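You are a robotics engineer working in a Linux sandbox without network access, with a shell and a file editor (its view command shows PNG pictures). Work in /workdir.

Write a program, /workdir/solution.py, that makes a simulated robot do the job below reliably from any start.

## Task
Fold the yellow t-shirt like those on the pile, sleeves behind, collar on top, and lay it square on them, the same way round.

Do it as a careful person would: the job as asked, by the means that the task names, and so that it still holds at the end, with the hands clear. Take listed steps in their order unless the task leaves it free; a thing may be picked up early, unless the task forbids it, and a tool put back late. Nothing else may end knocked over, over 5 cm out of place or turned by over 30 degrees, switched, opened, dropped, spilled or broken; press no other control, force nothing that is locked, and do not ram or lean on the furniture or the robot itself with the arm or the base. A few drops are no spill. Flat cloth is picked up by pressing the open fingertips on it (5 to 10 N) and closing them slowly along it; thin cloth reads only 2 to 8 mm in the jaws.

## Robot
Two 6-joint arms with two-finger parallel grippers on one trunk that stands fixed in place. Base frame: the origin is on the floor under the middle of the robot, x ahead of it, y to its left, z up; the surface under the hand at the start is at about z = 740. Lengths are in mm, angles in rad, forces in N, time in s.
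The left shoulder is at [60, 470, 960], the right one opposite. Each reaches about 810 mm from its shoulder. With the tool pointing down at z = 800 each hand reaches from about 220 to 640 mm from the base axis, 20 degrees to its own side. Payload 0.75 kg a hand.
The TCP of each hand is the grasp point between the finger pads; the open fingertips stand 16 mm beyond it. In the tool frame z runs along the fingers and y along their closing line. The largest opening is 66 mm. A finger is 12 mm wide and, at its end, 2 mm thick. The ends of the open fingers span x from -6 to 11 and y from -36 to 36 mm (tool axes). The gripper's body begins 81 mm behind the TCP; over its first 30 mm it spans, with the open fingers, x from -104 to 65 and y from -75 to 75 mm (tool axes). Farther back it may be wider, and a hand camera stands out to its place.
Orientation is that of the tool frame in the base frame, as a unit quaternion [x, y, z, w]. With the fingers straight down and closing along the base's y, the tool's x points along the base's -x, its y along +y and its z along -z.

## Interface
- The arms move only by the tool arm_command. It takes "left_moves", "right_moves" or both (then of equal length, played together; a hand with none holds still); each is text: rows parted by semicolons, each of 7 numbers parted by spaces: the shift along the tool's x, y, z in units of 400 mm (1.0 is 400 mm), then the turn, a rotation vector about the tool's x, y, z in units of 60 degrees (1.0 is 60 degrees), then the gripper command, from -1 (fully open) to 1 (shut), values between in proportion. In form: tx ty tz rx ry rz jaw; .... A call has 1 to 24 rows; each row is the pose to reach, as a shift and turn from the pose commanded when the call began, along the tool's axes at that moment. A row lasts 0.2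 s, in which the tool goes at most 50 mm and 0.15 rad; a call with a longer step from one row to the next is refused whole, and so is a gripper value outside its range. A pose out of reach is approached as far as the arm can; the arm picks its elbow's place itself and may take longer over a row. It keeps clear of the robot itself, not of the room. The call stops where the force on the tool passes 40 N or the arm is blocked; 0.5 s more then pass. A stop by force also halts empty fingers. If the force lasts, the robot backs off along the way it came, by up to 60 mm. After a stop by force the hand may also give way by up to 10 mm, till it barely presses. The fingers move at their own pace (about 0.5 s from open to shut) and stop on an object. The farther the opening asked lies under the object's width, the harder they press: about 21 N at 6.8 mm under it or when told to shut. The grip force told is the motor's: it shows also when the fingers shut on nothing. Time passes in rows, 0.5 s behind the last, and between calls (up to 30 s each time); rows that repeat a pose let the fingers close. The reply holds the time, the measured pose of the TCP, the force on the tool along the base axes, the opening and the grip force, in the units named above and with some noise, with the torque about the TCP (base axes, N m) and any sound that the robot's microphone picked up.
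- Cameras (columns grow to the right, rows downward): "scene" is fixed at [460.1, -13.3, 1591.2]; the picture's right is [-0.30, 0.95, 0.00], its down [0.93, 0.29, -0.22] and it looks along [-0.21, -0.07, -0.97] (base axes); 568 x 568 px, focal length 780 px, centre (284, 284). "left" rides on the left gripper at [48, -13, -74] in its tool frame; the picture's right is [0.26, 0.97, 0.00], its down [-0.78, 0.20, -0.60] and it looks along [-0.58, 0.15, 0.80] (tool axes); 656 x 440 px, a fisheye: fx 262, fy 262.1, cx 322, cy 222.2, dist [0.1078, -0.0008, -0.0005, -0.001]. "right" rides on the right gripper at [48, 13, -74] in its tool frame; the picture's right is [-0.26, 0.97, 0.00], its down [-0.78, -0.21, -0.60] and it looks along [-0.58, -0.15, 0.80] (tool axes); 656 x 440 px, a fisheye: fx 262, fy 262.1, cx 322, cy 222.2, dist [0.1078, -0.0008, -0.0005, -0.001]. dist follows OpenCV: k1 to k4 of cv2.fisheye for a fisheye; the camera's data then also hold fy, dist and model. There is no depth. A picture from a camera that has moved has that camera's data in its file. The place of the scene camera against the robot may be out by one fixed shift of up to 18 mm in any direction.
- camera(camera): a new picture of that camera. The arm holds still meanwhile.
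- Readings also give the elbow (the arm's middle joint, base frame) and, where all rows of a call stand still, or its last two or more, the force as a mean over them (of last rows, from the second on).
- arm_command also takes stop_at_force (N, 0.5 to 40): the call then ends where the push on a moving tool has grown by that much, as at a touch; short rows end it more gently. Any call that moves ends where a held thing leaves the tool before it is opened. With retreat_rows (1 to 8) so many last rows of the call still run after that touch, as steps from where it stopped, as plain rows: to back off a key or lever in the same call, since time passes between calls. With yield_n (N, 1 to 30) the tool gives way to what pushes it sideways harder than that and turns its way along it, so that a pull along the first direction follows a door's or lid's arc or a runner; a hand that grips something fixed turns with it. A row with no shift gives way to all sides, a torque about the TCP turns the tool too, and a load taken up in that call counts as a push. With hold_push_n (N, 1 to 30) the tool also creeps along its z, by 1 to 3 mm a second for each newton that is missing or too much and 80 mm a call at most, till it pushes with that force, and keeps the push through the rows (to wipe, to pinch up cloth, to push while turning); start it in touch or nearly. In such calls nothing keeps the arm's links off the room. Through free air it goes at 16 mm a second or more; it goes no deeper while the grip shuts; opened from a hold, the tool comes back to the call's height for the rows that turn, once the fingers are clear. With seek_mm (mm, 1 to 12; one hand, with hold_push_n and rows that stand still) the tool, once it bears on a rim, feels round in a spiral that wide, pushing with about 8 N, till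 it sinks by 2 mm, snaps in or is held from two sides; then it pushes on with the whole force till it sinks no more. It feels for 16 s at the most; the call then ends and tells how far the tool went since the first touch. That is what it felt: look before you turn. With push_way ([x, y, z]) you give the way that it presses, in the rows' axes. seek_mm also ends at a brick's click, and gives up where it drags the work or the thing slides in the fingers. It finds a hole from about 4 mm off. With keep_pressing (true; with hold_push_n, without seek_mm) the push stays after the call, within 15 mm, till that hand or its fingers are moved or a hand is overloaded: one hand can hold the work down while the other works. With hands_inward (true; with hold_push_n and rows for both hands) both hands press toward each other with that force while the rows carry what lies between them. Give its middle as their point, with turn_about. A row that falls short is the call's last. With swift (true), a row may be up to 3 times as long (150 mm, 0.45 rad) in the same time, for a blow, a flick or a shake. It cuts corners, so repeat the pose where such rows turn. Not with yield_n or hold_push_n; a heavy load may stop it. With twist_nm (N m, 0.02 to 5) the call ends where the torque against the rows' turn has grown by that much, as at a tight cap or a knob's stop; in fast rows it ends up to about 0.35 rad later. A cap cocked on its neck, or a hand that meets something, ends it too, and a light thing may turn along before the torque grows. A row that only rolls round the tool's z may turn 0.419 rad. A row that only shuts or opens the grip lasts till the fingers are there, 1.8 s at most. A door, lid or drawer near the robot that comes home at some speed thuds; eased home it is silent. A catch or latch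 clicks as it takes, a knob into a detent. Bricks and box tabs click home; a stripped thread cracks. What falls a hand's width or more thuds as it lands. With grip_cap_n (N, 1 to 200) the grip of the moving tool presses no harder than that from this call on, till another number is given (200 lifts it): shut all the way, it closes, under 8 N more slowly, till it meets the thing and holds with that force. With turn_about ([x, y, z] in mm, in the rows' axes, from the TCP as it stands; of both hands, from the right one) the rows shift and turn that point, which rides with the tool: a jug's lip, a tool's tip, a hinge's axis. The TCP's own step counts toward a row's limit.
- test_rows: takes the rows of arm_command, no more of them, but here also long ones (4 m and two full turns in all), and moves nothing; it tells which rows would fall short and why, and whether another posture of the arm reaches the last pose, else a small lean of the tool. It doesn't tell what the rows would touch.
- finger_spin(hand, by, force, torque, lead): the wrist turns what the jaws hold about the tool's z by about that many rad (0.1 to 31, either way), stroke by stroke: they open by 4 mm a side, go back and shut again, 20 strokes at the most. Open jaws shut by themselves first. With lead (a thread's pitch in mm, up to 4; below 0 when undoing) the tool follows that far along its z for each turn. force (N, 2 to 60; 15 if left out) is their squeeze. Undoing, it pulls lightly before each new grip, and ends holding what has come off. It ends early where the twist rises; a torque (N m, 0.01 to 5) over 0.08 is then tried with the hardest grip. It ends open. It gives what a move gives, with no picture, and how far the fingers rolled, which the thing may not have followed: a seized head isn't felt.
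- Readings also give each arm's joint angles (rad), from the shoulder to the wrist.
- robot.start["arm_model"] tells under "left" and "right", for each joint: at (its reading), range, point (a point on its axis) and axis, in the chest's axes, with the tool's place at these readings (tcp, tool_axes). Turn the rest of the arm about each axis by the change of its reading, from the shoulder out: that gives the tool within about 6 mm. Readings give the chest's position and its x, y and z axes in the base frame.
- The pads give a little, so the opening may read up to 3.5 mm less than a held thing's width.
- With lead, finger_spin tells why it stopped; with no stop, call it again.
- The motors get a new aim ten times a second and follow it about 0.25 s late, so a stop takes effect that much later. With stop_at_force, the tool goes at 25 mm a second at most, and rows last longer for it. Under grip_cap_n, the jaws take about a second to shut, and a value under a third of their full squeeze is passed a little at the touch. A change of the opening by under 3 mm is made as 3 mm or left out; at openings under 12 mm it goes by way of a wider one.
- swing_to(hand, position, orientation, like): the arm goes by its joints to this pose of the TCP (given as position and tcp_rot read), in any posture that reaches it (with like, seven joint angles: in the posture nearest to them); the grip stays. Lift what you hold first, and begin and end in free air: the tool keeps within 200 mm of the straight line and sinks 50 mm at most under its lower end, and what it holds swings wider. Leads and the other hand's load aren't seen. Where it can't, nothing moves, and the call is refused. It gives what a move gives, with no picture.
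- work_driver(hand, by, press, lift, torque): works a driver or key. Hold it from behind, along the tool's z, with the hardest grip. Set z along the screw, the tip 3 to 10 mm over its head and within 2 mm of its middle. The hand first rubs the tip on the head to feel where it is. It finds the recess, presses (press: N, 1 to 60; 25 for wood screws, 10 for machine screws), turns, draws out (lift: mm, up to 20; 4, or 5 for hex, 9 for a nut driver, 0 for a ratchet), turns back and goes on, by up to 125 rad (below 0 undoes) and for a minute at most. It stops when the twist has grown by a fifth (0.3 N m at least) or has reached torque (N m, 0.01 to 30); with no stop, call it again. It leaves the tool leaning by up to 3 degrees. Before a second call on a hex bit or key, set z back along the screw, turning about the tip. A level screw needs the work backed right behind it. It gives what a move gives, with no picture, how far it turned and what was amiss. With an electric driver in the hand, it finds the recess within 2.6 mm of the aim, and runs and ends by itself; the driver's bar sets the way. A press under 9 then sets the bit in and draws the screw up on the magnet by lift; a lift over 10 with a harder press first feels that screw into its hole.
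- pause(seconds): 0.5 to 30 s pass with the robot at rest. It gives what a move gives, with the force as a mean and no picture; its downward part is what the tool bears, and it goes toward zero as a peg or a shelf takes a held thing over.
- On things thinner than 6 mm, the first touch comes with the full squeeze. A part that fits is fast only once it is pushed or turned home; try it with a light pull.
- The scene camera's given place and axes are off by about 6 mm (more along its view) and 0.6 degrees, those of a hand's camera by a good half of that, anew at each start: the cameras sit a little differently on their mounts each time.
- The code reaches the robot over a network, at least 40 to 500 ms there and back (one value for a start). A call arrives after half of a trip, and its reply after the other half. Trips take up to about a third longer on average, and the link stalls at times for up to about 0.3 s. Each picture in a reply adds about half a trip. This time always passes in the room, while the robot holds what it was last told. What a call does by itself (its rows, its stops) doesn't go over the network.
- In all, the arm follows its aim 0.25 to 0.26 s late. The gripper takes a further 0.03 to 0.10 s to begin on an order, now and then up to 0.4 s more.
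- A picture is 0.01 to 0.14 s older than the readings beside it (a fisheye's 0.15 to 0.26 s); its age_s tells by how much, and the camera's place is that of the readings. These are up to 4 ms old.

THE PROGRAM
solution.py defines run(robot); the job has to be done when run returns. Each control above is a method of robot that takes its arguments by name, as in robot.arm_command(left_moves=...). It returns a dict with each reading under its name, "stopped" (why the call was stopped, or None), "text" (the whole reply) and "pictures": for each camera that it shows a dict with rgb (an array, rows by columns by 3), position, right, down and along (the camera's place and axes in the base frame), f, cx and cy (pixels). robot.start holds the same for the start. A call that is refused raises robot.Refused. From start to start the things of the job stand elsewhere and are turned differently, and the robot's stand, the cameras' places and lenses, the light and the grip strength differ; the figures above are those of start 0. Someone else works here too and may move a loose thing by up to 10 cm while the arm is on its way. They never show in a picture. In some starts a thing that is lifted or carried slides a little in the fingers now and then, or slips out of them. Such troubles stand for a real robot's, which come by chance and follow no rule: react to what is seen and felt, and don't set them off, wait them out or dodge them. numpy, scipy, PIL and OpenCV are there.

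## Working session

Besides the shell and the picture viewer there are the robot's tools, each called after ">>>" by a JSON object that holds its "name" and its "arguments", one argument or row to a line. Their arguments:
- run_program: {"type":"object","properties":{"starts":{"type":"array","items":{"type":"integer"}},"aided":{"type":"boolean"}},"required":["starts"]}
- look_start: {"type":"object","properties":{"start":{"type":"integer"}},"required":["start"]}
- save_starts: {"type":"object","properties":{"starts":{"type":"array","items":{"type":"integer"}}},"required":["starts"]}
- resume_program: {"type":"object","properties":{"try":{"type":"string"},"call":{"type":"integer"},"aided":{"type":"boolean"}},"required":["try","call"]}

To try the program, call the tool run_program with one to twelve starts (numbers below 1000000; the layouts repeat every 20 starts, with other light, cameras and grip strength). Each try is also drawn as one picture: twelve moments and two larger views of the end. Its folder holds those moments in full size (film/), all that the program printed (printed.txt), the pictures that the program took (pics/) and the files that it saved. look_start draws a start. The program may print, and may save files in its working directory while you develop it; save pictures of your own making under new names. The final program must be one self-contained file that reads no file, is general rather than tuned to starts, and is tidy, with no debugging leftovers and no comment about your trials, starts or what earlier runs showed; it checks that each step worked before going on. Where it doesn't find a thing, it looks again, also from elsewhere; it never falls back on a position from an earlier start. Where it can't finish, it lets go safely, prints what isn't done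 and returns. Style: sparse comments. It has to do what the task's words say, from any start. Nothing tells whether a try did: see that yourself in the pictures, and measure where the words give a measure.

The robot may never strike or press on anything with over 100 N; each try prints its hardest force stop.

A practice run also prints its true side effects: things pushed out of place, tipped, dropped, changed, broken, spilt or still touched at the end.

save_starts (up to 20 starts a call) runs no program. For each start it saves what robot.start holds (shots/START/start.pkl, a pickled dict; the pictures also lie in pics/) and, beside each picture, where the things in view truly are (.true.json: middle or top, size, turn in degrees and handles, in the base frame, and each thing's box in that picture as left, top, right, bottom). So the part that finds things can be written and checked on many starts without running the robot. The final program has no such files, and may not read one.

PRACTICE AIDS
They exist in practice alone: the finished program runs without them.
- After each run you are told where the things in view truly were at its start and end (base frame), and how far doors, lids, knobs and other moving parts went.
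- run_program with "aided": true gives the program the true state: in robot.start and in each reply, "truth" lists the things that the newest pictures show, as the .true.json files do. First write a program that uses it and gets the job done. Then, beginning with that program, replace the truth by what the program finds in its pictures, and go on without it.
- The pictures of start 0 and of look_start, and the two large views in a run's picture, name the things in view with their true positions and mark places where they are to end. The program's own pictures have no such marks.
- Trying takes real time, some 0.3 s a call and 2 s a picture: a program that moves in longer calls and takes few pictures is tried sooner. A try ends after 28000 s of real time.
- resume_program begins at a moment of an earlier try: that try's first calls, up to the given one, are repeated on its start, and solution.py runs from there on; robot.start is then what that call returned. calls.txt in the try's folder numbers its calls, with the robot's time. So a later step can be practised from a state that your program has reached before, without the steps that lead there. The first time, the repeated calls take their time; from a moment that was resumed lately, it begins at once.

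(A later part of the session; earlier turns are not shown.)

View /workdir/v/m.png

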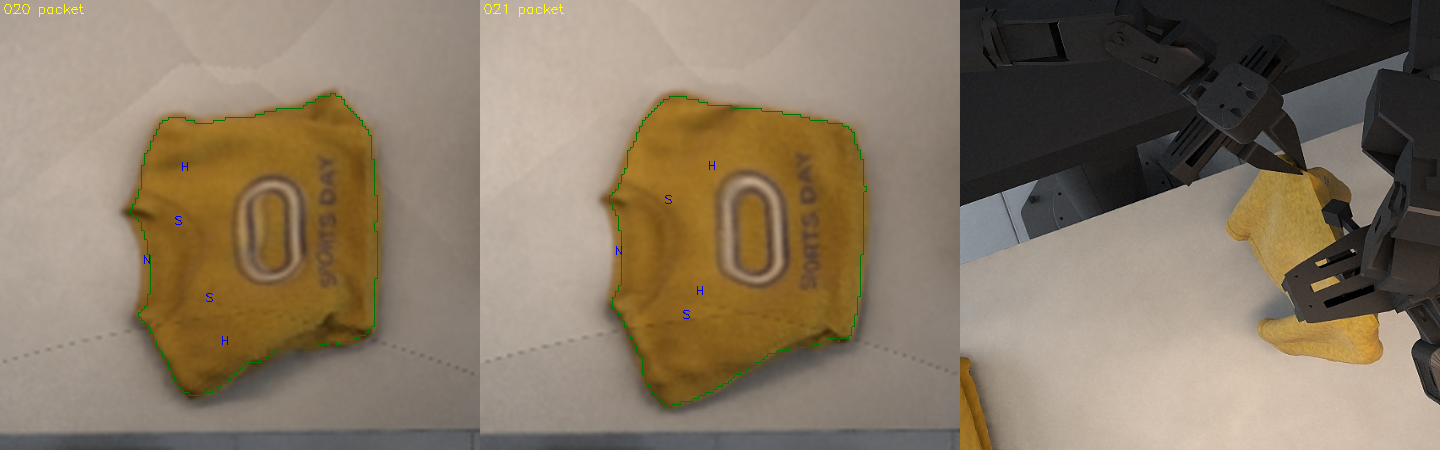

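```bash
cd /workdir; ls; ls src exp runs; wc -l src/*.py exp/*.py
```

```text
build.py
cal2.py
dev.py
err.py
exp
mock.py
mock6.py
mockr.py
mont.py
old
pics
recs.py
runs
shots
show.py
solution.py
src
start0
t1.py
t2.py
t3.py
tools.py
v
exp:
_err.py
c3.py
e2.py
e3.py
e4.py
e5.py
e6.py
r1.py
r2.py
r3.py

runs:
000_fake
002_start1
003_start0
004_start0
005_start0
005_start12
005_start13
005_start7
006_start1
006_start12
006_start17
006_start18
006_start3
006_start7
007_start12
007_start17
007_start18
007_start3
008_start0
008_start10
008_start13
008_start17
008_start4
008_start5
009_start0
009_start1
009_start10
009_start12
009_start13
009_start17
009_start18
009_start3
009_start4
009_start5
009_start7
009_start9
010_start4
011_start4
012_start4
013_start4
014_start4
015_start4
016_start4
017_start4
018_start4
019_start4
020_start4
021_start4
022_start4

src:
a_base.py
b_cam.py
c_arms.py
d_map.py
e_shape.py
f_hands.py
   96 src/a_base.py
  139 src/b_cam.py
  127 src/c_arms.py
   44 src/d_map.py
  119 src/e_shape.py
  100 src/f_hands.py
    2 exp/_err.py
  117 exp/c3.py
   20 exp/e2.py
   26 exp/e3.py
   28 exp/e4.py
   10 exp/e5.py
  171 exp/e6.py
   69 exp/r1.py
   35 exp/r2.py
   19 exp/r3.py
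 1122 total
```

```bash
cd /workdir; cat src/a_base.py src/b_cam.py src/c_arms.py
```

```text
"""Open a crumpled t-shirt, fold it and lay it on the pile."""
import cv2
import numpy as np
from scipy import ndimage, optimize
from scipy.spatial.transform import Rotation as Rot

HANDS = ('left', 'right')
SIDE = {'left': 1.0, 'right': -1.0}
OTHER = {'left': 'right', 'right': 'left'}
OPEN, SHUT = -1.0, 1.0
TABLE = 740.0
TIP = 16.0
UP = np.array([0.0, 0.0, 1.0])


def vec(*a):
    return np.array(a, float)


def norm(v):
    return np.linalg.norm(v, axis=-1)


def unit(v):
    return np.asarray(v, float) / (norm(v) + 1e-12)


def polar(degrees):
    return vec(np.cos(np.radians(degrees)), np.sin(np.radians(degrees)))


def bearing(v):
    return np.degrees(np.arctan2(v[1], v[0]))


def wrap(degrees, period=360.0):
    return (degrees + period / 2) % period - period / 2


def at(xy, z):
    return vec(xy[0], xy[1], z)


# ---------------------------------------------------------------- the arms' geometry

def aim(yaw=0.0, tilt=0.0, spin=0.0):
    """Fingers down, leaned by tilt toward the bearing yaw, then spun about themselves (degrees)."""
    return Rot.from_euler('ZYZ', [yaw, 180.0 - tilt, -spin], degrees=True)


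def shoulder(h):
    return vec(60.0, 470.0 * SIDE[h], 960.0)


def heading(h, p):
    return bearing(np.asarray(p)[:2] - shoulder(h)[:2])


def arm_angles(w):
    """Angles of upper arm and forearm from the vertical, for a wrist at w from the shoulder."""
    d = norm(w)
    upper = np.arctan2(norm(w[..., :2]), w[..., 2]) - np.arccos(np.clip((d * d + 3575.0) / (611.8 * d), -1, 1))
    return upper, upper + np.arccos(np.clip((d * d - 183575.0) / 183540.0, -1, 1))


def reaches(h, p, z, dare=0.0):
    """Whether the arm gets its TCP to p with the fingers along z (one direction or many), its wrist bent down."""
    w = p - 200.0 * z - shoulder(h)
    upper, fore = arm_angles(w)
    out = (w[..., :2] * z[..., :2]).sum(-1) / norm(w[..., :2])
    along, below = out * np.sin(fore) + z[..., 2] * np.cos(fore), out * np.cos(fore) - z[..., 2] * np.sin(fore)
    return (norm(w) > 130.0) & (norm(w) < 590.0 + 5 * dare) & (upper < 1.38 + 0.03 * dare) & (along > -0.5) & (below > 0.24 - 0.06 * dare)


def leaned(h, p, r, dare=0.0):
    """The reachable pose nearest (p, r): the fingers lean as little as will do, then the hand draws in."""
    out = at(polar(heading(h, p)), 0.0)
    turns = Rot.from_rotvec(np.radians(sorted(np.arange(-50.0, 130.0, 0.5), key=abs))[:, None] * np.cross(out, UP))
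    fingers = turns.apply(r.as_matrix()[:, 2])
    for back in np.arange(0.0, 400.0, 2.0):
        ok = reaches(h, p - back * out, fingers, dare)
        if ok.any():
            return p - back * out, turns[int(np.argmax(ok))] * r
    return p, r


def jacobian(h, p, r):
    """Shift of the TCP and turn of the tool (6 x 6) for a radian of each joint."""
    z, s = r.as_matrix()[:, 2], shoulder(h)
    wrist = p - 200.0 * z
    upper, fore = arm_angles(wrist - s)
    out = at(polar(heading(h, wrist)), 0.0)
    elbow = s + 305.9 * (np.sin(upper) * out + np.cos(upper) * UP)
    side, forearm = np.cross(UP, out), np.sin(fore) * out + np.cos(fore) * UP
    axes = np.array([UP, side, side, forearm, unit(np.cross(forearm, z)), z])
    return np.hstack([np.cross(axes, p - np.array([s, s, elbow, wrist, wrist, wrist])), axes]).T


# ---------------------------------------------------------------- cameras

class View:
    """A hand camera's picture with its pose; pixels to rays and back."""

    def __init__(self, pic, hand, tool):
        self.rgb, self.hand = np.ascontiguousarray(pic['rgb']), hand
        self.read_at = np.array(pic['position'], float)
        self.read_axes = Rot.from_matrix(np.array([pic['right'], pic['down'], pic['along']], float).T).as_matrix()
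        self.at, self.axes = self.read_at, self.read_axes
        self.f, self.c, self.dist = vec(pic['f'], pic['fy']), vec(pic['cx'], pic['cy']), pic['dist']
        self.tcp, self.jacobian = tool[0], jacobian(hand, *tool)

    def correct(self, error):
        """error: six joint offsets, then the camera's turn and shift on its mount."""
        shift, turn = np.split(self.jacobian @ error[:6], 2)
        self.at = self.read_at + shift + np.cross(turn, self.read_at - self.tcp) + self.read_axes @ error[9:]
        self.axes = cv2.Rodrigues(turn + self.read_axes @ error[6:9])[0] @ self.read_axes
        return self

    def _bend(self, t):
        return t * np.polyval([*self.dist[::-1], 1.0], t * t)

    def pixel(self, pts):
        v = (np.asarray(pts, float) - self.at) @ self.axes
        r = norm(v[..., :2])[..., None] + 1e-9
        return v[..., :2] / r * self._bend(np.minimum(np.arctan2(r, v[..., 2:]), 1.6)) * self.f + self.c

    def own_ray(self, px):
        u = (np.asarray(px, float) - self.c) / self.f
        r, grid = norm(u)[..., None] + 1e-9, np.linspace(0, 1.6, 400)
        t = np.interp(r, self._bend(grid), grid)
        return np.concatenate([u / r * np.sin(t), np.cos(t)], -1)

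    def on_level(self, px, z):
        d = self.own_ray(px) @ self.axes.T
        return (self.at + d * (z - self.at[2]) / np.minimum(d[..., 2:], -1e-3))[..., :2]


def yellow(rgb):
    """Cloth pixels: far less blue than red and green."""
    c = cv2.GaussianBlur(rgb, (0, 0), 0.7).astype(np.float32)
    return (c[..., 2] < 0.62 * c[..., 1] - 3) & (c[..., 0] > 0.97 * c[..., 1]) & (c[..., 0] > 30)


def clear_of_fingers(view):
    """The part of the picture that the shut fingers and the lens's rim leave free."""
    rows, cols = np.indices(view.rgb.shape[:2])
    across = (cols - view.c[0]) * SIDE[view.hand]
    highest = np.where(across < 0, 150 - 0.2 * across, 150 + 0.5 * across)
    lowest = np.where(across < 0, 185 - 0.4 * across, 175 + 0.75 * across)
    red = cv2.GaussianBlur(view.rgb[..., 0], (0, 0), 1.0)
    dark = (red < 0.33 * np.percentile(red[:150, 150:-150], 85)) & (rows > highest) & ~yellow(view.rgb)
    hidden = np.maximum.accumulate(ndimage.binary_opening(dark, iterations=2) | (rows > lowest), 0)
    return ~ndimage.binary_dilation(hidden, iterations=5) & (np.hypot(cols - view.c[0], rows - view.c[1]) < 312)


def sample(img, px):
    return ndimage.map_coordinates(img, np.moveaxis(px[..., ::-1], -1, 0), order=1, mode='nearest')


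def table_edges(view):
    """Pixels on the near, far, left and right edge of the table top, by side (0 to 3)."""
    free = clear_of_fingers(view) & ~ndimage.binary_dilation(yellow(view.rgb), iterations=6)
    lg = np.log(cv2.GaussianBlur(view.rgb.astype(np.float32), (0, 0), 1.1) + 10.0)
    spot = view.on_level(np.dstack(np.indices(free.shape)[::-1])[::4, ::4], TABLE)
    middle = free[::4, ::4] & (np.abs(spot[..., 0] - 500) < 250) & (np.abs(spot[..., 1]) < 400)
    if middle.sum() < 30:
        return {}
    grey = lg @ np.float32([0.75, 0.25, 0.0])
    gx, gy = cv2.Sobel(grey, -1, 1, 0) / 8, cv2.Sobel(grey, -1, 0, 1) / 8
    r, c = np.nonzero((cv2.Canny(np.int16(gx * 4000), np.int16(gy * 4000), 60, 100, L2gradient=True) > 0) & free)
    px, d = np.stack([c, r], 1).astype(float), np.stack([gx[r, c], gy[r, c]], 1)
    d /= norm(d)[:, None]
    a, b, e = (sample(np.exp(grey), px + (k + 0.7) * d) - sample(np.exp(grey), px + (k - 0.7) * d) for k in (-1, 0, 1))
    px += d * np.clip((a - e) / np.minimum(2 * (a - 2 * b + e), -1e-6), -1.5, 1.5)[:, None]
    tone = np.stack([sample(lg[..., k], px + 4 * d) for k in range(3)], 1) - np.median(lg[::4, ::4][middle], 0)
    keep = (tone.mean(1) > -0.7) & (np.abs(tone[:, 0] - tone[:, 1]) < 0.06) & (np.abs(tone[:, 0] - tone[:, 2]) < 0.13)
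    px, d = px[keep], d[keep]
    p = view.on_level(px, TABLE)
    run = view.on_level(px + d[:, ::-1] * (1, -1), TABLE) - p
    run /= norm(run)[:, None] + 1e-9
    inward = view.on_level(px + d, TABLE) - p
    inward -= run * (inward * run).sum(1, keepdims=True)
    found = {}
    for side, (lo, hi) in enumerate([(110, 330), (700, 1100), (280, 850), (-950, -400)]):
        axis, sign = side // 2, (1, -1, -1, 1)[side]
        ok = ((inward[:, axis] * sign > 0) & (np.abs(run[:, axis]) < 0.35) & (p[:, axis] > lo) & (p[:, axis] < hi)
              & (np.abs(p[:, 1 - axis] - (520, 0)[1 - axis]) < (450, 900)[1 - axis]))
        if ok.sum() < 35:
            continue
        rays = view.own_ray(px[ok]) @ view.axes.T
        i, j = np.random.default_rng(0).integers(len(rays), size=(2, 300))
        n = np.cross(rays[i], rays[j])
        n /= norm(n)[:, None] + 1e-9
        hits = (np.abs(n @ rays.T) < 0.004) & ((np.abs(n[:, 1 - axis]) < 0.15) & (i != j))[:, None]
        best = hits[np.argmax(hits.sum(1))]
        if best.sum() >= 35:
            found[side] = px[ok][best]
    return found


def calibrate(views):
    """Fit both arms' errors so that the table's edges are the same straight lines in all views.

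    Returns the errors by hand and the places of the near, far, left and right edge.
    """
    lines = []
    for v in views:
        for side, px in table_edges(v).items():
            px = px[np.argsort(px[:, np.argmax(px.std(0))])]
            rays = v.own_ray(px)
            n = np.linalg.svd(rays, full_matrices=False)[2][2]
            rays = rays[[len(px) // 8, -len(px) // 8]]
            lines.append((v, side, rays - np.outer(rays @ n, n), np.median(v.on_level(px, TABLE)[:, side // 2]), px))
    edges = [np.median([l[3] for l in lines if l[1] == side] or [usual]) for side, usual in enumerate((250, 800, 400, -500))]
    spread = np.tile(np.r_[np.radians([0.7, 0.7, 0.7, 2.0, 2.0, 2.5]), np.full(3, np.radians(0.25)), np.full(3, 2.5)], 2)

    def misses(x):
        error = dict(zip(HANDS, np.split(x[4:] * spread, 2)))
        for v in views:
            v.correct(error[v.hand])
        axes = [at(polar(x[0]), 0.0), at(polar(x[0] + 90), 0.0)]
        return np.array([rays @ v.axes.T @ unit(np.cross(axes[side // 2] * (edges[side] + 10 * x[side]) + TABLE * UP - v.at, axes[1 - side // 2]))
                         for v, side, rays, *_ in lines if side > 0]).ravel()

    def cost(x, scale):
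        m = misses(x) / scale
        return np.r_[np.sign(m) * np.sqrt(np.log1p(m * m)) * 1.5, x[4:], x[0] / 3, x[1:4] / 20]

    x = np.zeros(28)
    for scale in (0.03, 0.008, 0.003, 0.0018):
        x = optimize.least_squares(cost, x, args=(scale,), max_nfev=15).x
    miss = np.abs(misses(x))
    near = [np.median(v.on_level(px, TABLE)[:, 0]) for v, side, _, _, px in lines if side == 0]
    edges = vec(np.median(near or [edges[0]]), *(edges[1:] + 10 * x[1:4]))
    return dict(zip(HANDS, np.split(x[4:] * spread, 2))), edges, miss


# ---------------------------------------------------------------- moving

class Trouble(Exception):
    """A step did not work out."""


class Arms:
    """Moves both hands along true poses, allowing for the calibrated joint offsets."""

    def __init__(self, robot):
        self.robot, self.now = robot, robot.start
        self.error = {h: np.zeros(12) for h in HANDS}
        self.sent = {h: self.read(h) for h in HANDS}
        self.wish = dict(self.sent)
        self.jaw = {h: OPEN if self.width(h) > 30 else SHUT for h in HANDS}

    def read(self, h):
        return vec(*self.now[h + '_position']), Rot.from_quat(self.now[h + '_tcp_rot'])

    def true(self, h):
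        p, r = self.read(h)
        shift, turn = np.split(jacobian(h, p, r) @ self.error[h][:6], 2)
        return p + shift, Rot.from_rotvec(turn) * r

    def tip(self, h):
        p, r = self.true(h)
        return p + r.apply(TIP * UP)

    def width(self, h):
        return self.now[h + '_grip_width']

    def holds(self, h):
        return self.jaw[h] == SHUT and self.width(h) > 0.7

    def lag(self, h):
        return self.sent[h][0] - self.read(h)[0]

    def order(self, h, tip, r):
        """The pose to command so that the fingertips come to tip, or as near as they can."""
        lean = r
        for _ in range(2):
            p, lean = leaned(h, tip - lean.apply(TIP * UP), r)
        shift, turn = np.split(jacobian(h, p, lean) @ self.error[h][:6], 2)
        return leaned(h, p - shift, Rot.from_rotvec(-turn) * lean, 1.0)

    def plan(self, ways, step):
        """Rows for ways of equal length; a way's points are (fingertips' place, orientation, jaw), None for unchanged."""
        wish = {h: (self.wish[h][0], self.wish[h][1], self.jaw[h]) for h in ways}
        last = {h: (*self.sent[h], self.jaw[h]) for h in ways}
        rows = []
        for points in zip(*ways.values()):
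            to = {h: tuple(old if new is None else new for new, old in zip((*point, None, None, None), wish[h]))
                  for h, point in zip(ways, points)}
            for mid in between(wish, to, step, 0.13):
                mid = {h: (*self.order(h, p, r), jaw) for h, (p, r, jaw) in mid.items()}
                rows += between(last, mid, 49.0, 0.148)
                last = mid
            wish = to
        return rows, wish

    def play(self, rows, **options):
        """Send rows; False if a call was stopped or fell short."""
        for first in range(0, len(rows), 24):
            part, moves = rows[first:first + 24], {}
            for h in part[0]:
                p0, r0 = self.sent[h]
                numbers = [(*r0.inv().apply(p - p0) / 400, *(r0.inv() * r).as_rotvec() * 3 / np.pi, jaw) for p, r, jaw in (row[h] for row in part)]
                moves[h + '_moves'] = ';'.join(' '.join(f'{n:.5f}' for n in row) for row in numbers)
            self.now = self.robot.arm_command(**moves, **options)
            note_reply(self)  #dev
            if self.now['stopped'] or any('out of reach' in key and value for key, value in self.now.items()):
                for h in part[0]:
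                    self.sent[h], self.wish[h] = self.read(h), (self.tip(h), self.true(h)[1])
                return False
            for h, (p, r, self.jaw[h]) in part[-1].items():
                self.sent[h] = (p, r)
        return True

    def go(self, ways, step=45.0, rest=0, **options):
        ways = {h: way if isinstance(way, list) else [way] for h, way in ways.items()}
        rows, wish = self.plan(ways, step)
        if not self.play(rows + rows[-1:] * rest, **options):
            return False
        self.wish.update({h: wish[h][:2] for h in ways})
        return True

    def must(self, ways, step=45.0, rest=0):
        """Like go; where an arm fell short it heads for the way's end once more."""
        if self.go(ways, step, rest):
            return
        ends = {h: [None] * 3 for h in ways}
        for h, way in ways.items():
            for point in way if isinstance(way, list) else [way]:
                ends[h] = [old if new is None else new for new, old in zip((*point, None, None, None), ends[h])]
        if self.now['stopped'] or not self.go({h: tuple(end) for h, end in ends.items()}, step, rest):
            raise Trouble(self.now['stopped'] or 'an arm did not get to its place')

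    def view(self, h):
        pic = self.robot.camera(camera=h)['pictures'][h]
        return View(pic, h, self.read(h)).correct(self.error[h])


def between(a, b, step, turn):
    """Even steps from the hands' poses a to their poses b."""
    turns = {h: (a[h][1].inv() * b[h][1]).as_rotvec() for h in a}
    n = max(1, int(np.ceil(max(max(norm(b[h][0] - a[h][0]) / step, norm(turns[h]) / turn) for h in a))))
    return [{h: (a[h][0] + (b[h][0] - a[h][0]) * s, a[h][1] * Rot.from_rotvec(turns[h] * s), b[h][2]) for h in a}
            for s in np.arange(1, n + 1) / n]


def jaw_for(opening):
    return 1.0 - opening / 33.0


def grip_pose(h, tip, facing=None, most=42.0):
    """An orientation for pinching at tip with both fingertips level, facing (square to the closing line) as near as can be."""
    ahead = heading(h, tip)
    off = 0.0 if facing is None else wrap(facing - ahead, 180.0)
    for share in (1.0, 0.8, 0.6, 0.4, 0.2, 0.0):
        for tilt in np.arange(0.0, most + 1, 3.0):
            r = aim(ahead + off * share, tilt)
            z = r.apply(UP)
            if all(reaches(h, tip - TIP * z + dz * UP, z) for dz in (-12.0, 40.0)):
                return r
    return None
```

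```bash
cd /workdir; cat src/d_map.py src/e_shape.py src/f_hands.py
```

```text
# ---------------------------------------------------------------- the table from above

CELL = 3.0
CORNER = vec(120.0, -780.0)
GRID = CORNER + CELL * np.dstack(np.indices((285, 520)))


def disc(radius):
    n = int(radius / CELL)
    return (norm(np.dstack(np.indices((2 * n + 1,) * 2)) - n) <= n + 0.3).astype(np.uint8)


def morph(mask, operation, radius):
    return cv2.morphologyEx(mask.astype(np.uint8), operation, disc(radius)) > 0


def blobs(mask, least=2000.0):
    labels, n = ndimage.label(mask)
    parts = sorted((labels == k for k in range(1, n + 1)), key=lambda m: -m.sum())
    return [m for m in parts if m.sum() * CELL ** 2 > least]


def box(middle, angle, half_length, half_width):
    return np.array([middle + a * half_length * polar(angle) + b * half_width * polar(angle + 90) for a, b in ((1, 1), (1, -1), (-1, -1), (-1, 1))])


def from_above(views, z, hidden=None):
    """Where on the level z there is cloth in every view that shows the place; hidden: corners of a thing to leave out."""
    some, none = np.zeros((2, *GRID.shape[:2]), bool)
    for v in views:
        cloth, shown = yellow(v.rgb), clear_of_fingers(v)
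        red = cv2.GaussianBlur(v.rgb[..., 0], (0, 0), 1.0)
        dark = ndimage.binary_opening((red < 0.3 * np.percentile(red[shown], 85)) & ~cloth, iterations=2)
        shown = (shown & ~ndimage.binary_dilation(dark, iterations=3)).astype(np.uint8)
        if hidden is not None:
            cv2.fillConvexPoly(shown, cv2.convexHull(np.int32(v.pixel(hidden))), 0)
        px = np.float32(v.pixel(np.dstack([GRID, np.full(GRID.shape[:2], z)])))
        cloth, shown = (cv2.remap(np.float32(m), px, None, cv2.INTER_LINEAR) > 0.5 for m in (cloth, shown))
        cloth = ndimage.binary_fill_holes(morph(cloth, cv2.MORPH_CLOSE, 9.0))
        some |= shown & cloth
        none |= shown & ~cloth
    return morph(ndimage.binary_fill_holes(some & ~none), cv2.MORPH_OPEN, 3.0)


# ---------------------------------------------------------------- the shirt's shape

# Half of the outline in the shirt's own axes: across from the middle, up from the hem.
HALF = np.array([(0, 0), (171, 0), (171, 265), (204, 259), (265, 331), (201, 381), (154, 412), (70, 448), (54, 464), (25, 456), (0, 454)], float)
MIDDLE = vec(0.0, 230.0)


def along(polygon, step):
    """Evenly spaced points round a closed polygon."""
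    ring = np.vstack([polygon, polygon[:1]])
    run = np.r_[0.0, np.cumsum(norm(np.diff(ring, axis=0)))]
    return np.stack([np.interp(np.arange(0.0, run[-1], step), run, ring[:, k]) for k in (0, 1)], 1)


class Field:
    """Signed distance from a mask's rim, negative inside."""

    def __init__(self, mask, corner, cell):
        out, inside = ndimage.distance_transform_edt(~mask), ndimage.distance_transform_edt(mask)
        self.d = ndimage.gaussian_filter(np.where(mask, 0.5 - inside, out - 0.5) * cell, 0.7)
        self.corner, self.cell = corner, cell

    def __call__(self, pts):
        return ndimage.map_coordinates(self.d, np.moveaxis((pts - self.corner) / self.cell, -1, 0), order=1, mode='nearest')


POLYGON = np.vstack([HALF, HALF[-2:0:-1] * (-1, 1)])
OUTLINE = along(POLYGON, 12.0)
SHIRT = Field(cv2.fillPoly(np.zeros((700, 700), np.uint8), [np.int32((POLYGON[:, ::-1] + (470, 700)) * 4)], 1, shift=3) > 0, vec(-700, -470), 2.0)


def frame(degrees):
    return np.array([polar(degrees), polar(degrees + 90)])


def rim(mask, step=10.0):
    contour = max(cv2.findContours(mask.astype(np.uint8), cv2.RETR_EXTERNAL, cv2.CHAIN_APPROX_NONE)[0], key=len)
    return along(CORNER + CELL * contour[:, 0, ::-1], step)


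class Lie:
    """The shirt lying flat but for one straight fold.

    The fold runs at the angle slant in the shirt's own axes, offset from its middle. On the table it runs
    through origin at the bearing angle, with all the cloth to its left.
    """

    def __init__(self, slant, offset, angle, *origin):
        self.numbers = vec(slant, offset, angle, *origin)
        self.own, self.axes, self.offset, self.origin = frame(slant), frame(angle), offset, vec(*origin)

    def depth(self, own):
        """How far own points lie from the fold; negative on the flap."""
        return (own - MIDDLE) @ self.own[1] + self.offset

    def place(self, own):
        return self.origin + np.stack([(own - MIDDLE) @ self.own[0], np.abs(self.depth(own))], -1) @ self.axes

    def layers(self, pts):
        """Distances of table points from the main part, from the flap and from the fold."""
        u, w = np.moveaxis((pts - self.origin) @ self.axes.T, -1, 0)
        return *(SHIRT(MIDDLE + np.stack([u, side * w - self.offset], -1) @ self.own) for side in (1, -1)), w

    def distance(self, pts):
        main, flap, w = self.layers(pts)
        return np.maximum(np.minimum(main, flap), -w)


def fit_lie(mask):
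    """The lie that best explains a mask, and the share of the area that it leaves unexplained."""
    field, edge = Field(mask, CORNER, CELL), rim(mask)
    strip = np.dstack(np.meshgrid(np.arange(-340.0, 341, 12), np.arange(6.0, 580, 12))).reshape(-1, 2)
    if not LIES:
        for slant in np.arange(0.0, 360.0, 6.0):
            for offset in np.arange(0.0, 12 - ((POLYGON - MIDDLE) @ polar(slant + 90)).min(), 12.0):
                shift = strip[Lie(slant, offset, 0, 0, 0).distance(strip) < 0, 0].mean()
                LIES.append((slant, offset, shift, Lie(slant, offset, 0, -shift, 0).distance(strip) < 0))
    shapes = np.float32([lie[3] for lie in LIES])
    hull = cv2.approxPolyDP(cv2.convexHull(np.float32(edge)), 12.0, True)[:, 0].astype(float)
    sides, centre, guesses = np.roll(hull, -1, 0) - hull, GRID[mask].mean(0), []
    for k in np.argsort(-norm(sides))[:3]:
        axes = frame(bearing(sides[k]))
        origin = centre + (np.percentile((edge - centre) @ axes[1], 4)) * axes[1]
        wrong = np.abs(shapes - np.float32(field(origin + strip @ axes) < 0)).sum(1)
        guesses += [(wrong[i], vec(*LIES[i][:2], bearing(sides[k]), *(origin - LIES[i][2] * axes[0]))) for i in np.argsort(wrong)[:25]]
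    starts = []
    for _, x in sorted(guesses, key=lambda g: g[0]):
        if len(starts) < 8 and all(abs(wrap(x[0] - s[0])) > 13 or abs(wrap(x[2] - s[2])) > 13 or abs(x[1] - s[1]) > 40 for s in starts):
            starts.append(x)

    def misses(x):
        lie = Lie(*x)
        return np.r_[lie.distance(edge), np.maximum(field(lie.place(OUTLINE)), 0.0)]

    fits = [Lie(*optimize.least_squares(misses, x, loss='soft_l1', f_scale=5.0, x_scale=(1, 4, 1, 4, 4), max_nfev=25).x) for x in starts]
    wrong = [((lie.distance(GRID[::2, ::2]) < 0) != mask[::2, ::2]).sum() / mask[::2, ::2].sum() for lie in fits]
    return fits[int(np.argmin(wrong))], min(wrong)


def locate(lie, field, own, radius=190.0):
    """A point of the shirt on the table, from the outline near it: its place, the shirt's axes there and the misfit."""
    side = 1.0 if lie.depth(own) >= 0 else -1.0
    spot, pts = lie.place(own), lie.place(OUTLINE)
    near = (norm(OUTLINE - own) < radius) & (lie.depth(OUTLINE) * side > 10) & (lie.distance(pts) > -4)
    axes = lie.own.T * (1.0, side) @ lie.axes
    if near.sum() < 6:
        return spot, axes, 99.0
    arms, weight = pts[near] - spot, 1.2 - norm(OUTLINE[near] - own) / radius

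    def misses(x):
        return np.r_[field(spot + x[:2] + arms @ frame(x[2])) * weight, x * (0.08, 0.08, 0.3)]

    x = optimize.least_squares(misses, np.zeros(3), loss='soft_l1', f_scale=3.0, max_nfev=25).x
    return spot + x[:2], axes @ frame(x[2]), np.sqrt((misses(x)[:-3] ** 2).sum() / (weight ** 2).sum())


LIES = []


# ---------------------------------------------------------------- handling cloth

SIGHTS = [((380, 330, 1215), 90, 20), ((300, 380, 1235), 70, 15), ((430, 300, 1135), 90, 15), ((450, 430, 1035), 90, 0), ((450, 430, 1035), 0, 0),
          ((350, 250, 920), 0, 0), ((550, 200, 920), 30, 20), ((450, 200, 985), 30, 10), ((300, 200, 1135), 30, 10), ((260, 300, 1235), 0, 10)]
SURVEY = [{'left': (vec(270, 300, 1190), aim(0, -3), SHUT), 'right': (vec(250, -130, 1150), aim(0, -3), SHUT)},
          {'left': (vec(270, 300, 1235), aim(0, 22), SHUT), 'right': (vec(270, -130, 1235), aim(0, 22), SHUT)}]


class Hands(Arms):
    def __init__(self, robot):
        super().__init__(robot)
        self.facing, self.hidden = {}, None

    def calibrate(self):
        views = []
        for (x, y, z), yaw, tilt in SIGHTS:
            self.must({h: (vec(x, y * SIDE[h], z), aim(-yaw * SIDE[h], tilt), SHUT) for h in HANDS}, rest=1)
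            views += [self.view(h) for h in HANDS]
        self.error, self.edges, miss = calibrate(views)
        log('edges', self.edges.round(), np.degrees(np.percentile(miss, [50, 90])).round(2), len(miss))  #dev
        return views

    def survey(self):
        hands, views = [h for h in HANDS if h not in self.facing], []
        for poses in SURVEY:
            self.must({h: poses[h] for h in hands}, rest=1)
            views += [self.view(h) for h in hands]
        return views

    def look(self, tag='', z=TABLE + 4):
        self.views = self.survey()
        parts = blobs(from_above(self.views, z, self.hidden))
        mask = parts[0] if parts else np.zeros(GRID.shape[:2], bool)
        record(self, tag, self.views, mask, z)  #dev
        say(self, f'look {len(RECORDS) - 1} {tag} area {mask.sum() * 9e-3:.0f}')  #dev
        return mask

    def pinch(self, spots, opening=34.0, level=TABLE):
        """spots: for each hand a place and the bearing that the pinched ridge should have (or None)."""
        ways, jaw, give = {}, jaw_for(opening), {}
        mark(*[xy for xy, _ in spots.values()])  #dev
        for h, (xy, facing) in spots.items():
            r = grip_pose(h, at(xy, level), facing)
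            if r is None:
                raise Trouble('a place on the cloth is out of reach')
            # The soft joints give more, and let the tips creep outward, the farther the arm reaches.
            give[h] = (norm(xy - shoulder(h)[:2]) / 500) ** 1.4
            tip = at(xy - 8 * polar(heading(h, xy)), level)
            ways[h] = [(tip + 130 * UP, r, jaw), (tip + 20 * UP,), (tip - 13 * give[h] * UP,)]
        for h in HANDS:
            if h not in spots and h not in self.facing:
                ways[h] = [(vec(300, 540 * SIDE[h], 1130), aim(0, 10)), (), ()]
        self.must(ways, rest=1)
        say(self, 'down')  #dev
        self.facing.update({h: bearing(self.wish[h][1].apply((0, 1, 0))) - 90 for h in spots})
        deeper = {h: np.clip((16 - self.now[h + '_contact_force'][2]) * give[h], 0.0, 12.0) for h in spots}
        self.must({h: [(self.wish[h][0] + (dz - deeper[h]) * UP, None, jaw + (SHUT - jaw) * share)
                       for dz, share in ((0, 0), (-1.5, 0), (-3, 0.35), (-1.5, 0.7), (0, 1), (1.5, 1), (3, 1))] for h in spots})
        say(self, 'pinched')  #dev
        if not all(self.holds(h) for h in spots):
            raise Trouble('the fingers shut on nothing')

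    def release(self, hands, opening=24.0, rise=130.0):
        self.must({h: [(None, None, jaw_for(opening)), (self.wish[h][0] + 2 * UP,), (self.wish[h][0] + 40 * UP,), (self.wish[h][0] + rise * UP,)] for h in hands})
        for h in hands:
            self.facing.pop(h, None)

    def lay(self, end, angle, depth, span=None):
        """Hang the cloth between both hands and draw it flat toward the robot.

        The right hand ends at end, the left one at the bearing angle from it. Without span, the hands part till the cloth is taut.
        """
        gap = self.wish['left'][0] - self.wish['right'][0]
        turn = wrap(angle - bearing(gap))
        r = {h: aim(np.clip(wrap(self.facing[h] + turn + 45 * SIDE[h]), -100, 100) - 45 * SIDE[h]) for h in HANDS}
        away = polar(angle - 90)

        def pair(out, up, span):
            return {'right': (at(end + out * away, TABLE + up), r['right']), 'left': (at(end + out * away + span * polar(angle), TABLE + up), r['left'])}

        first = {h: (self.wish[h][0] + 70 * UP,) for h in HANDS}
        if span is None:
            span = min(norm(gap) - 10, 520.0)
            self.must({h: [first[h], pair(depth / 2, depth + 40, span)[h]] for h in HANDS})
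            slack = 0.0
            while span < 590 and slack < 14:
                span += 35
                self.must(pair(depth / 2, depth + 40, span))
                slack = (self.lag('left') - self.lag('right'))[:2] @ polar(angle)
                log('   span', round(span), 'lag', round(slack), self.width('left'), self.width('right'))  #dev
            span -= 2.5 * max(slack, 0.0)
            way = []
        else:
            way = [first, pair(depth * 0.7, depth * 0.8, span)]
        way += [pair(depth + 50, depth + 35, span + 6)] * 4 + [pair(25, 35, span + 4), pair(0, 10, span - 4)]
        self.must({h: [w[h] for w in way] for h in HANDS})
        say(self, f'laid {span:.0f}')  #dev
        self.release(HANDS)
```

```bash
cd /workdir; cat exp/c3.py exp/r3.py; cat build.py dev.py
```

```text
def setup(robot):
    g = Hands(robot)
    g.error = ERROR
    g.hidden = np.array([at(c, z) for c in box(vec(463, -340), 0, 135, 122) for z in (740, 785)])
    g.wish = {h: (g.tip(h), g.true(h)[1]) for h in HANDS}
    return g


def read_shirt(g, tag):
    mask = g.look(tag)
    lie, wrong = fit_lie(mask)
    mark(lie.place(OUTLINE))
    g.mask = mask
    log('   lie', lie.numbers.round(), round(wrong, 3))
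    far = 1 if lie.place(vec(107, 230))[0] > lie.place(vec(-107, 230))[0] else -1
    return lie, Field(mask, CORNER, CELL), far


def pair_on(lie, field, owns):
    found = sorted((locate(lie, field, own) for own in owns), key=lambda f: -f[0][1])
    log('   pair', [(f[0].round(), round(f[2], 1)) for f in found])
    ridge = bearing(found[0][0] - found[1][0])
    return {h: (f[0], ridge) for h, f in zip(HANDS, found)}


def tuck(g, spots, inward):
    def pose(back, up):
        return {h: (at(xy + back * inward, TABLE + up),) for h, (xy, _) in spots.items()}
    way = [pose(5, 45), pose(35, 110), pose(95, 170), pose(165, 190), pose(170, 175), pose(30, 32), pose(-10, 16), pose(-100, 12)]
    g.must({h: [w[h] for w in way] for h in HANDS}, step=35)
    say(g, 'tucked')
    g.release(HANDS)


def rect(mask):
    (cx, cy), (a, b), angle = cv2.minAreaRect(np.float32(GRID[mask]))
    return vec(cx, cy), a, b, angle


def drape(g, ends, toward, depth, turn, level=TABLE, extra=45.0):
    r = {h: aim(g.facing[h] + turn, 25 * (h == 'right' and len(ends) > 1)) for h in ends}

    def pose(back, up):
        return {h: (at(ends[h] - back * polar(toward), level + up), r[h]) for h in ends}
    way = [{h: (at(g.wish[h][0], TABLE + depth + 30),) for h in ends}] + [pose(depth + extra, depth + 35)] * 4 + [pose(25, 40), pose(0, 20)]
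    g.must({h: [w[h] for w in way[:3]] for h in ends}, rest=2)
    say(g, 'hang')
    g.must({h: [w[h] for w in way[3:]] for h in ends}, step=35)
    say(g, 'draped')
    g.release(list(ends))


def strip_axes(mask):
    c, a, b, angle = rect(mask)
    if a < b:
        a, b, angle = b, a, angle + 90
    angle = wrap(angle - 90, 180) + 90
    log('   strip', c.round(), round(a), round(b), round(angle))
    return c, a, b, angle


def halve(g, mask):
    c, length, width, angle = strip_axes(mask)
    middle = c + polar(angle) * (222 - length / 2)
    pts = (GRID[mask] - middle) @ frame(angle - 90).T
    across = pts[np.abs(pts[:, 1]) < 10, 0]
    spots = {'right': (middle + (across.min() + 13) * polar(angle - 90), angle - 90), 'left': (middle + (across.max() - 13) * polar(angle - 90), angle - 90)}
    g.pinch(spots, 34.0)
    span = norm(g.tip('left') - g.tip('right')) + 16
    log('   facing', g.facing, 'span', span)
    end = vec(450, -20)
    drape(g, {h: end + SIDE[h] * span / 2 * polar(12) for h in HANDS}, -78, 240, 12 - (angle - 90))




def lay_away(g, end, depth, drag=30.0):
    span = norm(g.tip('left') - g.tip('right'))
    turn = wrap(90 - bearing(g.tip('left') - g.tip('right')))
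    r = {h: aim(np.clip(wrap(g.facing[h] + turn + 45 * SIDE[h]), -100, 100) - 45 * SIDE[h]) for h in HANDS}

    def pair(back, up, span):
        return {h: (at(end + vec(-back, span * (h == 'left')), TABLE + up), r[h]) for h in HANDS}
    first = {h: (at(g.wish[h][0], TABLE + 70),) for h in HANDS}
    way = [first, pair(depth * 0.5, depth * 0.9, span), pair(depth, depth + 30, span + 10)]
    g.must({h: [w[h] for w in way] for h in HANDS})
    for _ in range(4):
        span += 30
        g.must(pair(depth, depth + 30, span))
        lag = (g.lag('left') - g.lag('right'))[1]
        say(g, f'span {span:.0f} lag {lag:.0f}')
        if lag > 16:
            break
    span += 16 - lag
    way = [pair(depth, depth - drag + 5, span), pair(drag + 15, 22, span), pair(12, 12, span), pair(0, 8, span - 18)]
    g.must({h: [w[h] for w in way] for h in HANDS})
    say(g, 'laid')
    g.release(HANDS)


def tuck(g, spots, inward, shift):
    a, b = g.tip('right')[:2], g.tip('left')[:2]

    def pose(back, up, pull=8.0):
        return {h: (at(xy + back * inward + SIDE[h] * pull * unit(b - a), TABLE + up),) for h, xy in zip(HANDS, (b, a))}
    way = [pose(5, 45), pose(35, 110), pose(95, 170), pose(150, 190), pose(155, 175), pose(30, 32), pose(-10, 16), pose(12 - shift, 12), pose(-shift, 10, 0)]
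    g.must({h: [w[h] for w in way] for h in HANDS}, step=35)
    say(g, 'tucked')
    g.release(HANDS)


def extent(mask, p, direction, half=9.0):
    pts = (GRID[mask] - p) @ np.array([direction, (-direction[1], direction[0])]).T
    run = pts[np.abs(pts[:, 1]) < half, 0]
    return run.min(), run.max()


def run(robot):
    g = setup(robot)
    lie, field, s = read_shirt(g, 'flipped')
    g.pinch(pair_on(lie, field, [vec(103 * s, 15), vec(98 * s, 420)]))
    lay_away(g, vec(620, -80), 365)
    lie, field, s = read_shirt(g, 's3')
    s = 1 if lie.depth(vec(107, 230)) > lie.depth(vec(-107, 230)) else -1
    spots = pair_on(lie, field, [vec(97 * s, 15), vec(97 * s, 420)])
    inward = polar(spots['left'][1] - 90)
    for h, wide in (('left', 198), ('right', 195)):
        p, ridge = spots[h]
        lo, hi = extent(g.mask, p - SIDE[h] * 10 * polar(ridge), inward)
        log(h, 'edges', lo, hi)
        spots[h] = (p + inward * max(hi - wide, lo + 50), ridge)
    g.pinch(spots)
    tuck(g, spots, inward, 120)
    g.look('strip', 750)
import sys,glob,re
# build.py final | build.py dev [exp file]
parts=[open(f).read() for f in sorted(glob.glob('/workdir/src/[a-z]_*.py'))]
s=''.join(parts)
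if sys.argv[1]=='final':
    s=''.join(l for l in s.splitlines(True) if not l.rstrip().endswith('#dev'))
else:
    s+=open('/workdir/dev.py').read()
    for f in sys.argv[2:]: s+=open(f).read()
open('/workdir/solution.py','w').write(s)
print(len(s.splitlines()),'lines')


import time, pickle
T0 = time.time()
KNOWN = {'arm_model', 'stopped', 'text', 'truth', 'pictures', 'clock', 'chest position', 'chest axes'} | {h + k for h in HANDS for k in ('_position', '_tcp_rot', '_contact_force', '_mean force', '_moment', '_grip_width', '_grip_force', '_joint angles', '_elbow', " joints allow a turn about the tool's z of")}
np.set_printoptions(linewidth=200, suppress=True, legacy='1.25')
RECORDS = []


def log(*a):
    with open('log.txt', 'a') as f:
        print(*a, file=f)


def note_reply(g):
    odd = {k: v for k, v in g.now.items() if k not in KNOWN and v}
    if odd or g.now['stopped']:
        log('   ODD', g.now['stopped'], str(odd)[:300])


def truth_of(g, name='yellow t-shirt'):
    return [t for t in g.now.get('truth', []) if t['name'] == name]


def say(g, tag=''):
    s = f"[{g.now['clock']:.1f} {time.time()-T0:.0f}s] {tag}"
    for h in HANDS:
        f = g.now.get(h + '_mean force', g.now[h + '_contact_force'])
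        s += f" | {h[0]} {np.round(g.tip(h)).astype(int)} d{np.round(-g.lag(h)).astype(int)} F{np.round(f).astype(int)} w{g.width(h)}"
    log(s)
    for t in truth_of(g):
        log('     own', np.array(t['own_corners']).astype(int).tolist(), 'neck', np.array(t['neck']).astype(int).tolist(), 'open', t['lies_open'], 'top', t['top_z'])


def record(g, tag, views, mask, z=744.0, **extra):
    acc, n = np.zeros((*GRID.shape[:2], 3), np.float32), np.zeros(GRID.shape[:2], np.float32)
    for v in views:
        px = np.float32(v.pixel(np.dstack([GRID, np.full(GRID.shape[:2], z)])))
        w = cv2.remap(np.float32(clear_of_fingers(v)), px, None, cv2.INTER_LINEAR) / (1 + (norm(GRID - v.at[:2]) / 300) ** 8)
        acc += cv2.remap(v.rgb, px, None, cv2.INTER_LINEAR) * w[..., None]
        n += w
    RECORDS.append(dict(tag=tag, clock=g.now['clock'], mask=mask, rgb=np.uint8(acc / (n[..., None] + 1e-12)), truth=g.now.get('truth', []),
                        views=[dict(v.__dict__) for v in views], error=g.error, marks=[], **extra))
    flush()


def mark(*pts):
    if RECORDS:
        RECORDS[-1]['marks'] += [np.array(p) for p in pts]
        flush()


def flush():
    with open(f'rec{len(RECORDS) - 1:03d}.pkl', 'wb') as f:
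        pickle.dump(RECORDS[-1], f)


def variant():
    import os
    for k in range(99):
        try:
            os.mkdir(f'/workdir/v/claim{k}')
            return k
        except FileExistsError:
            pass
```

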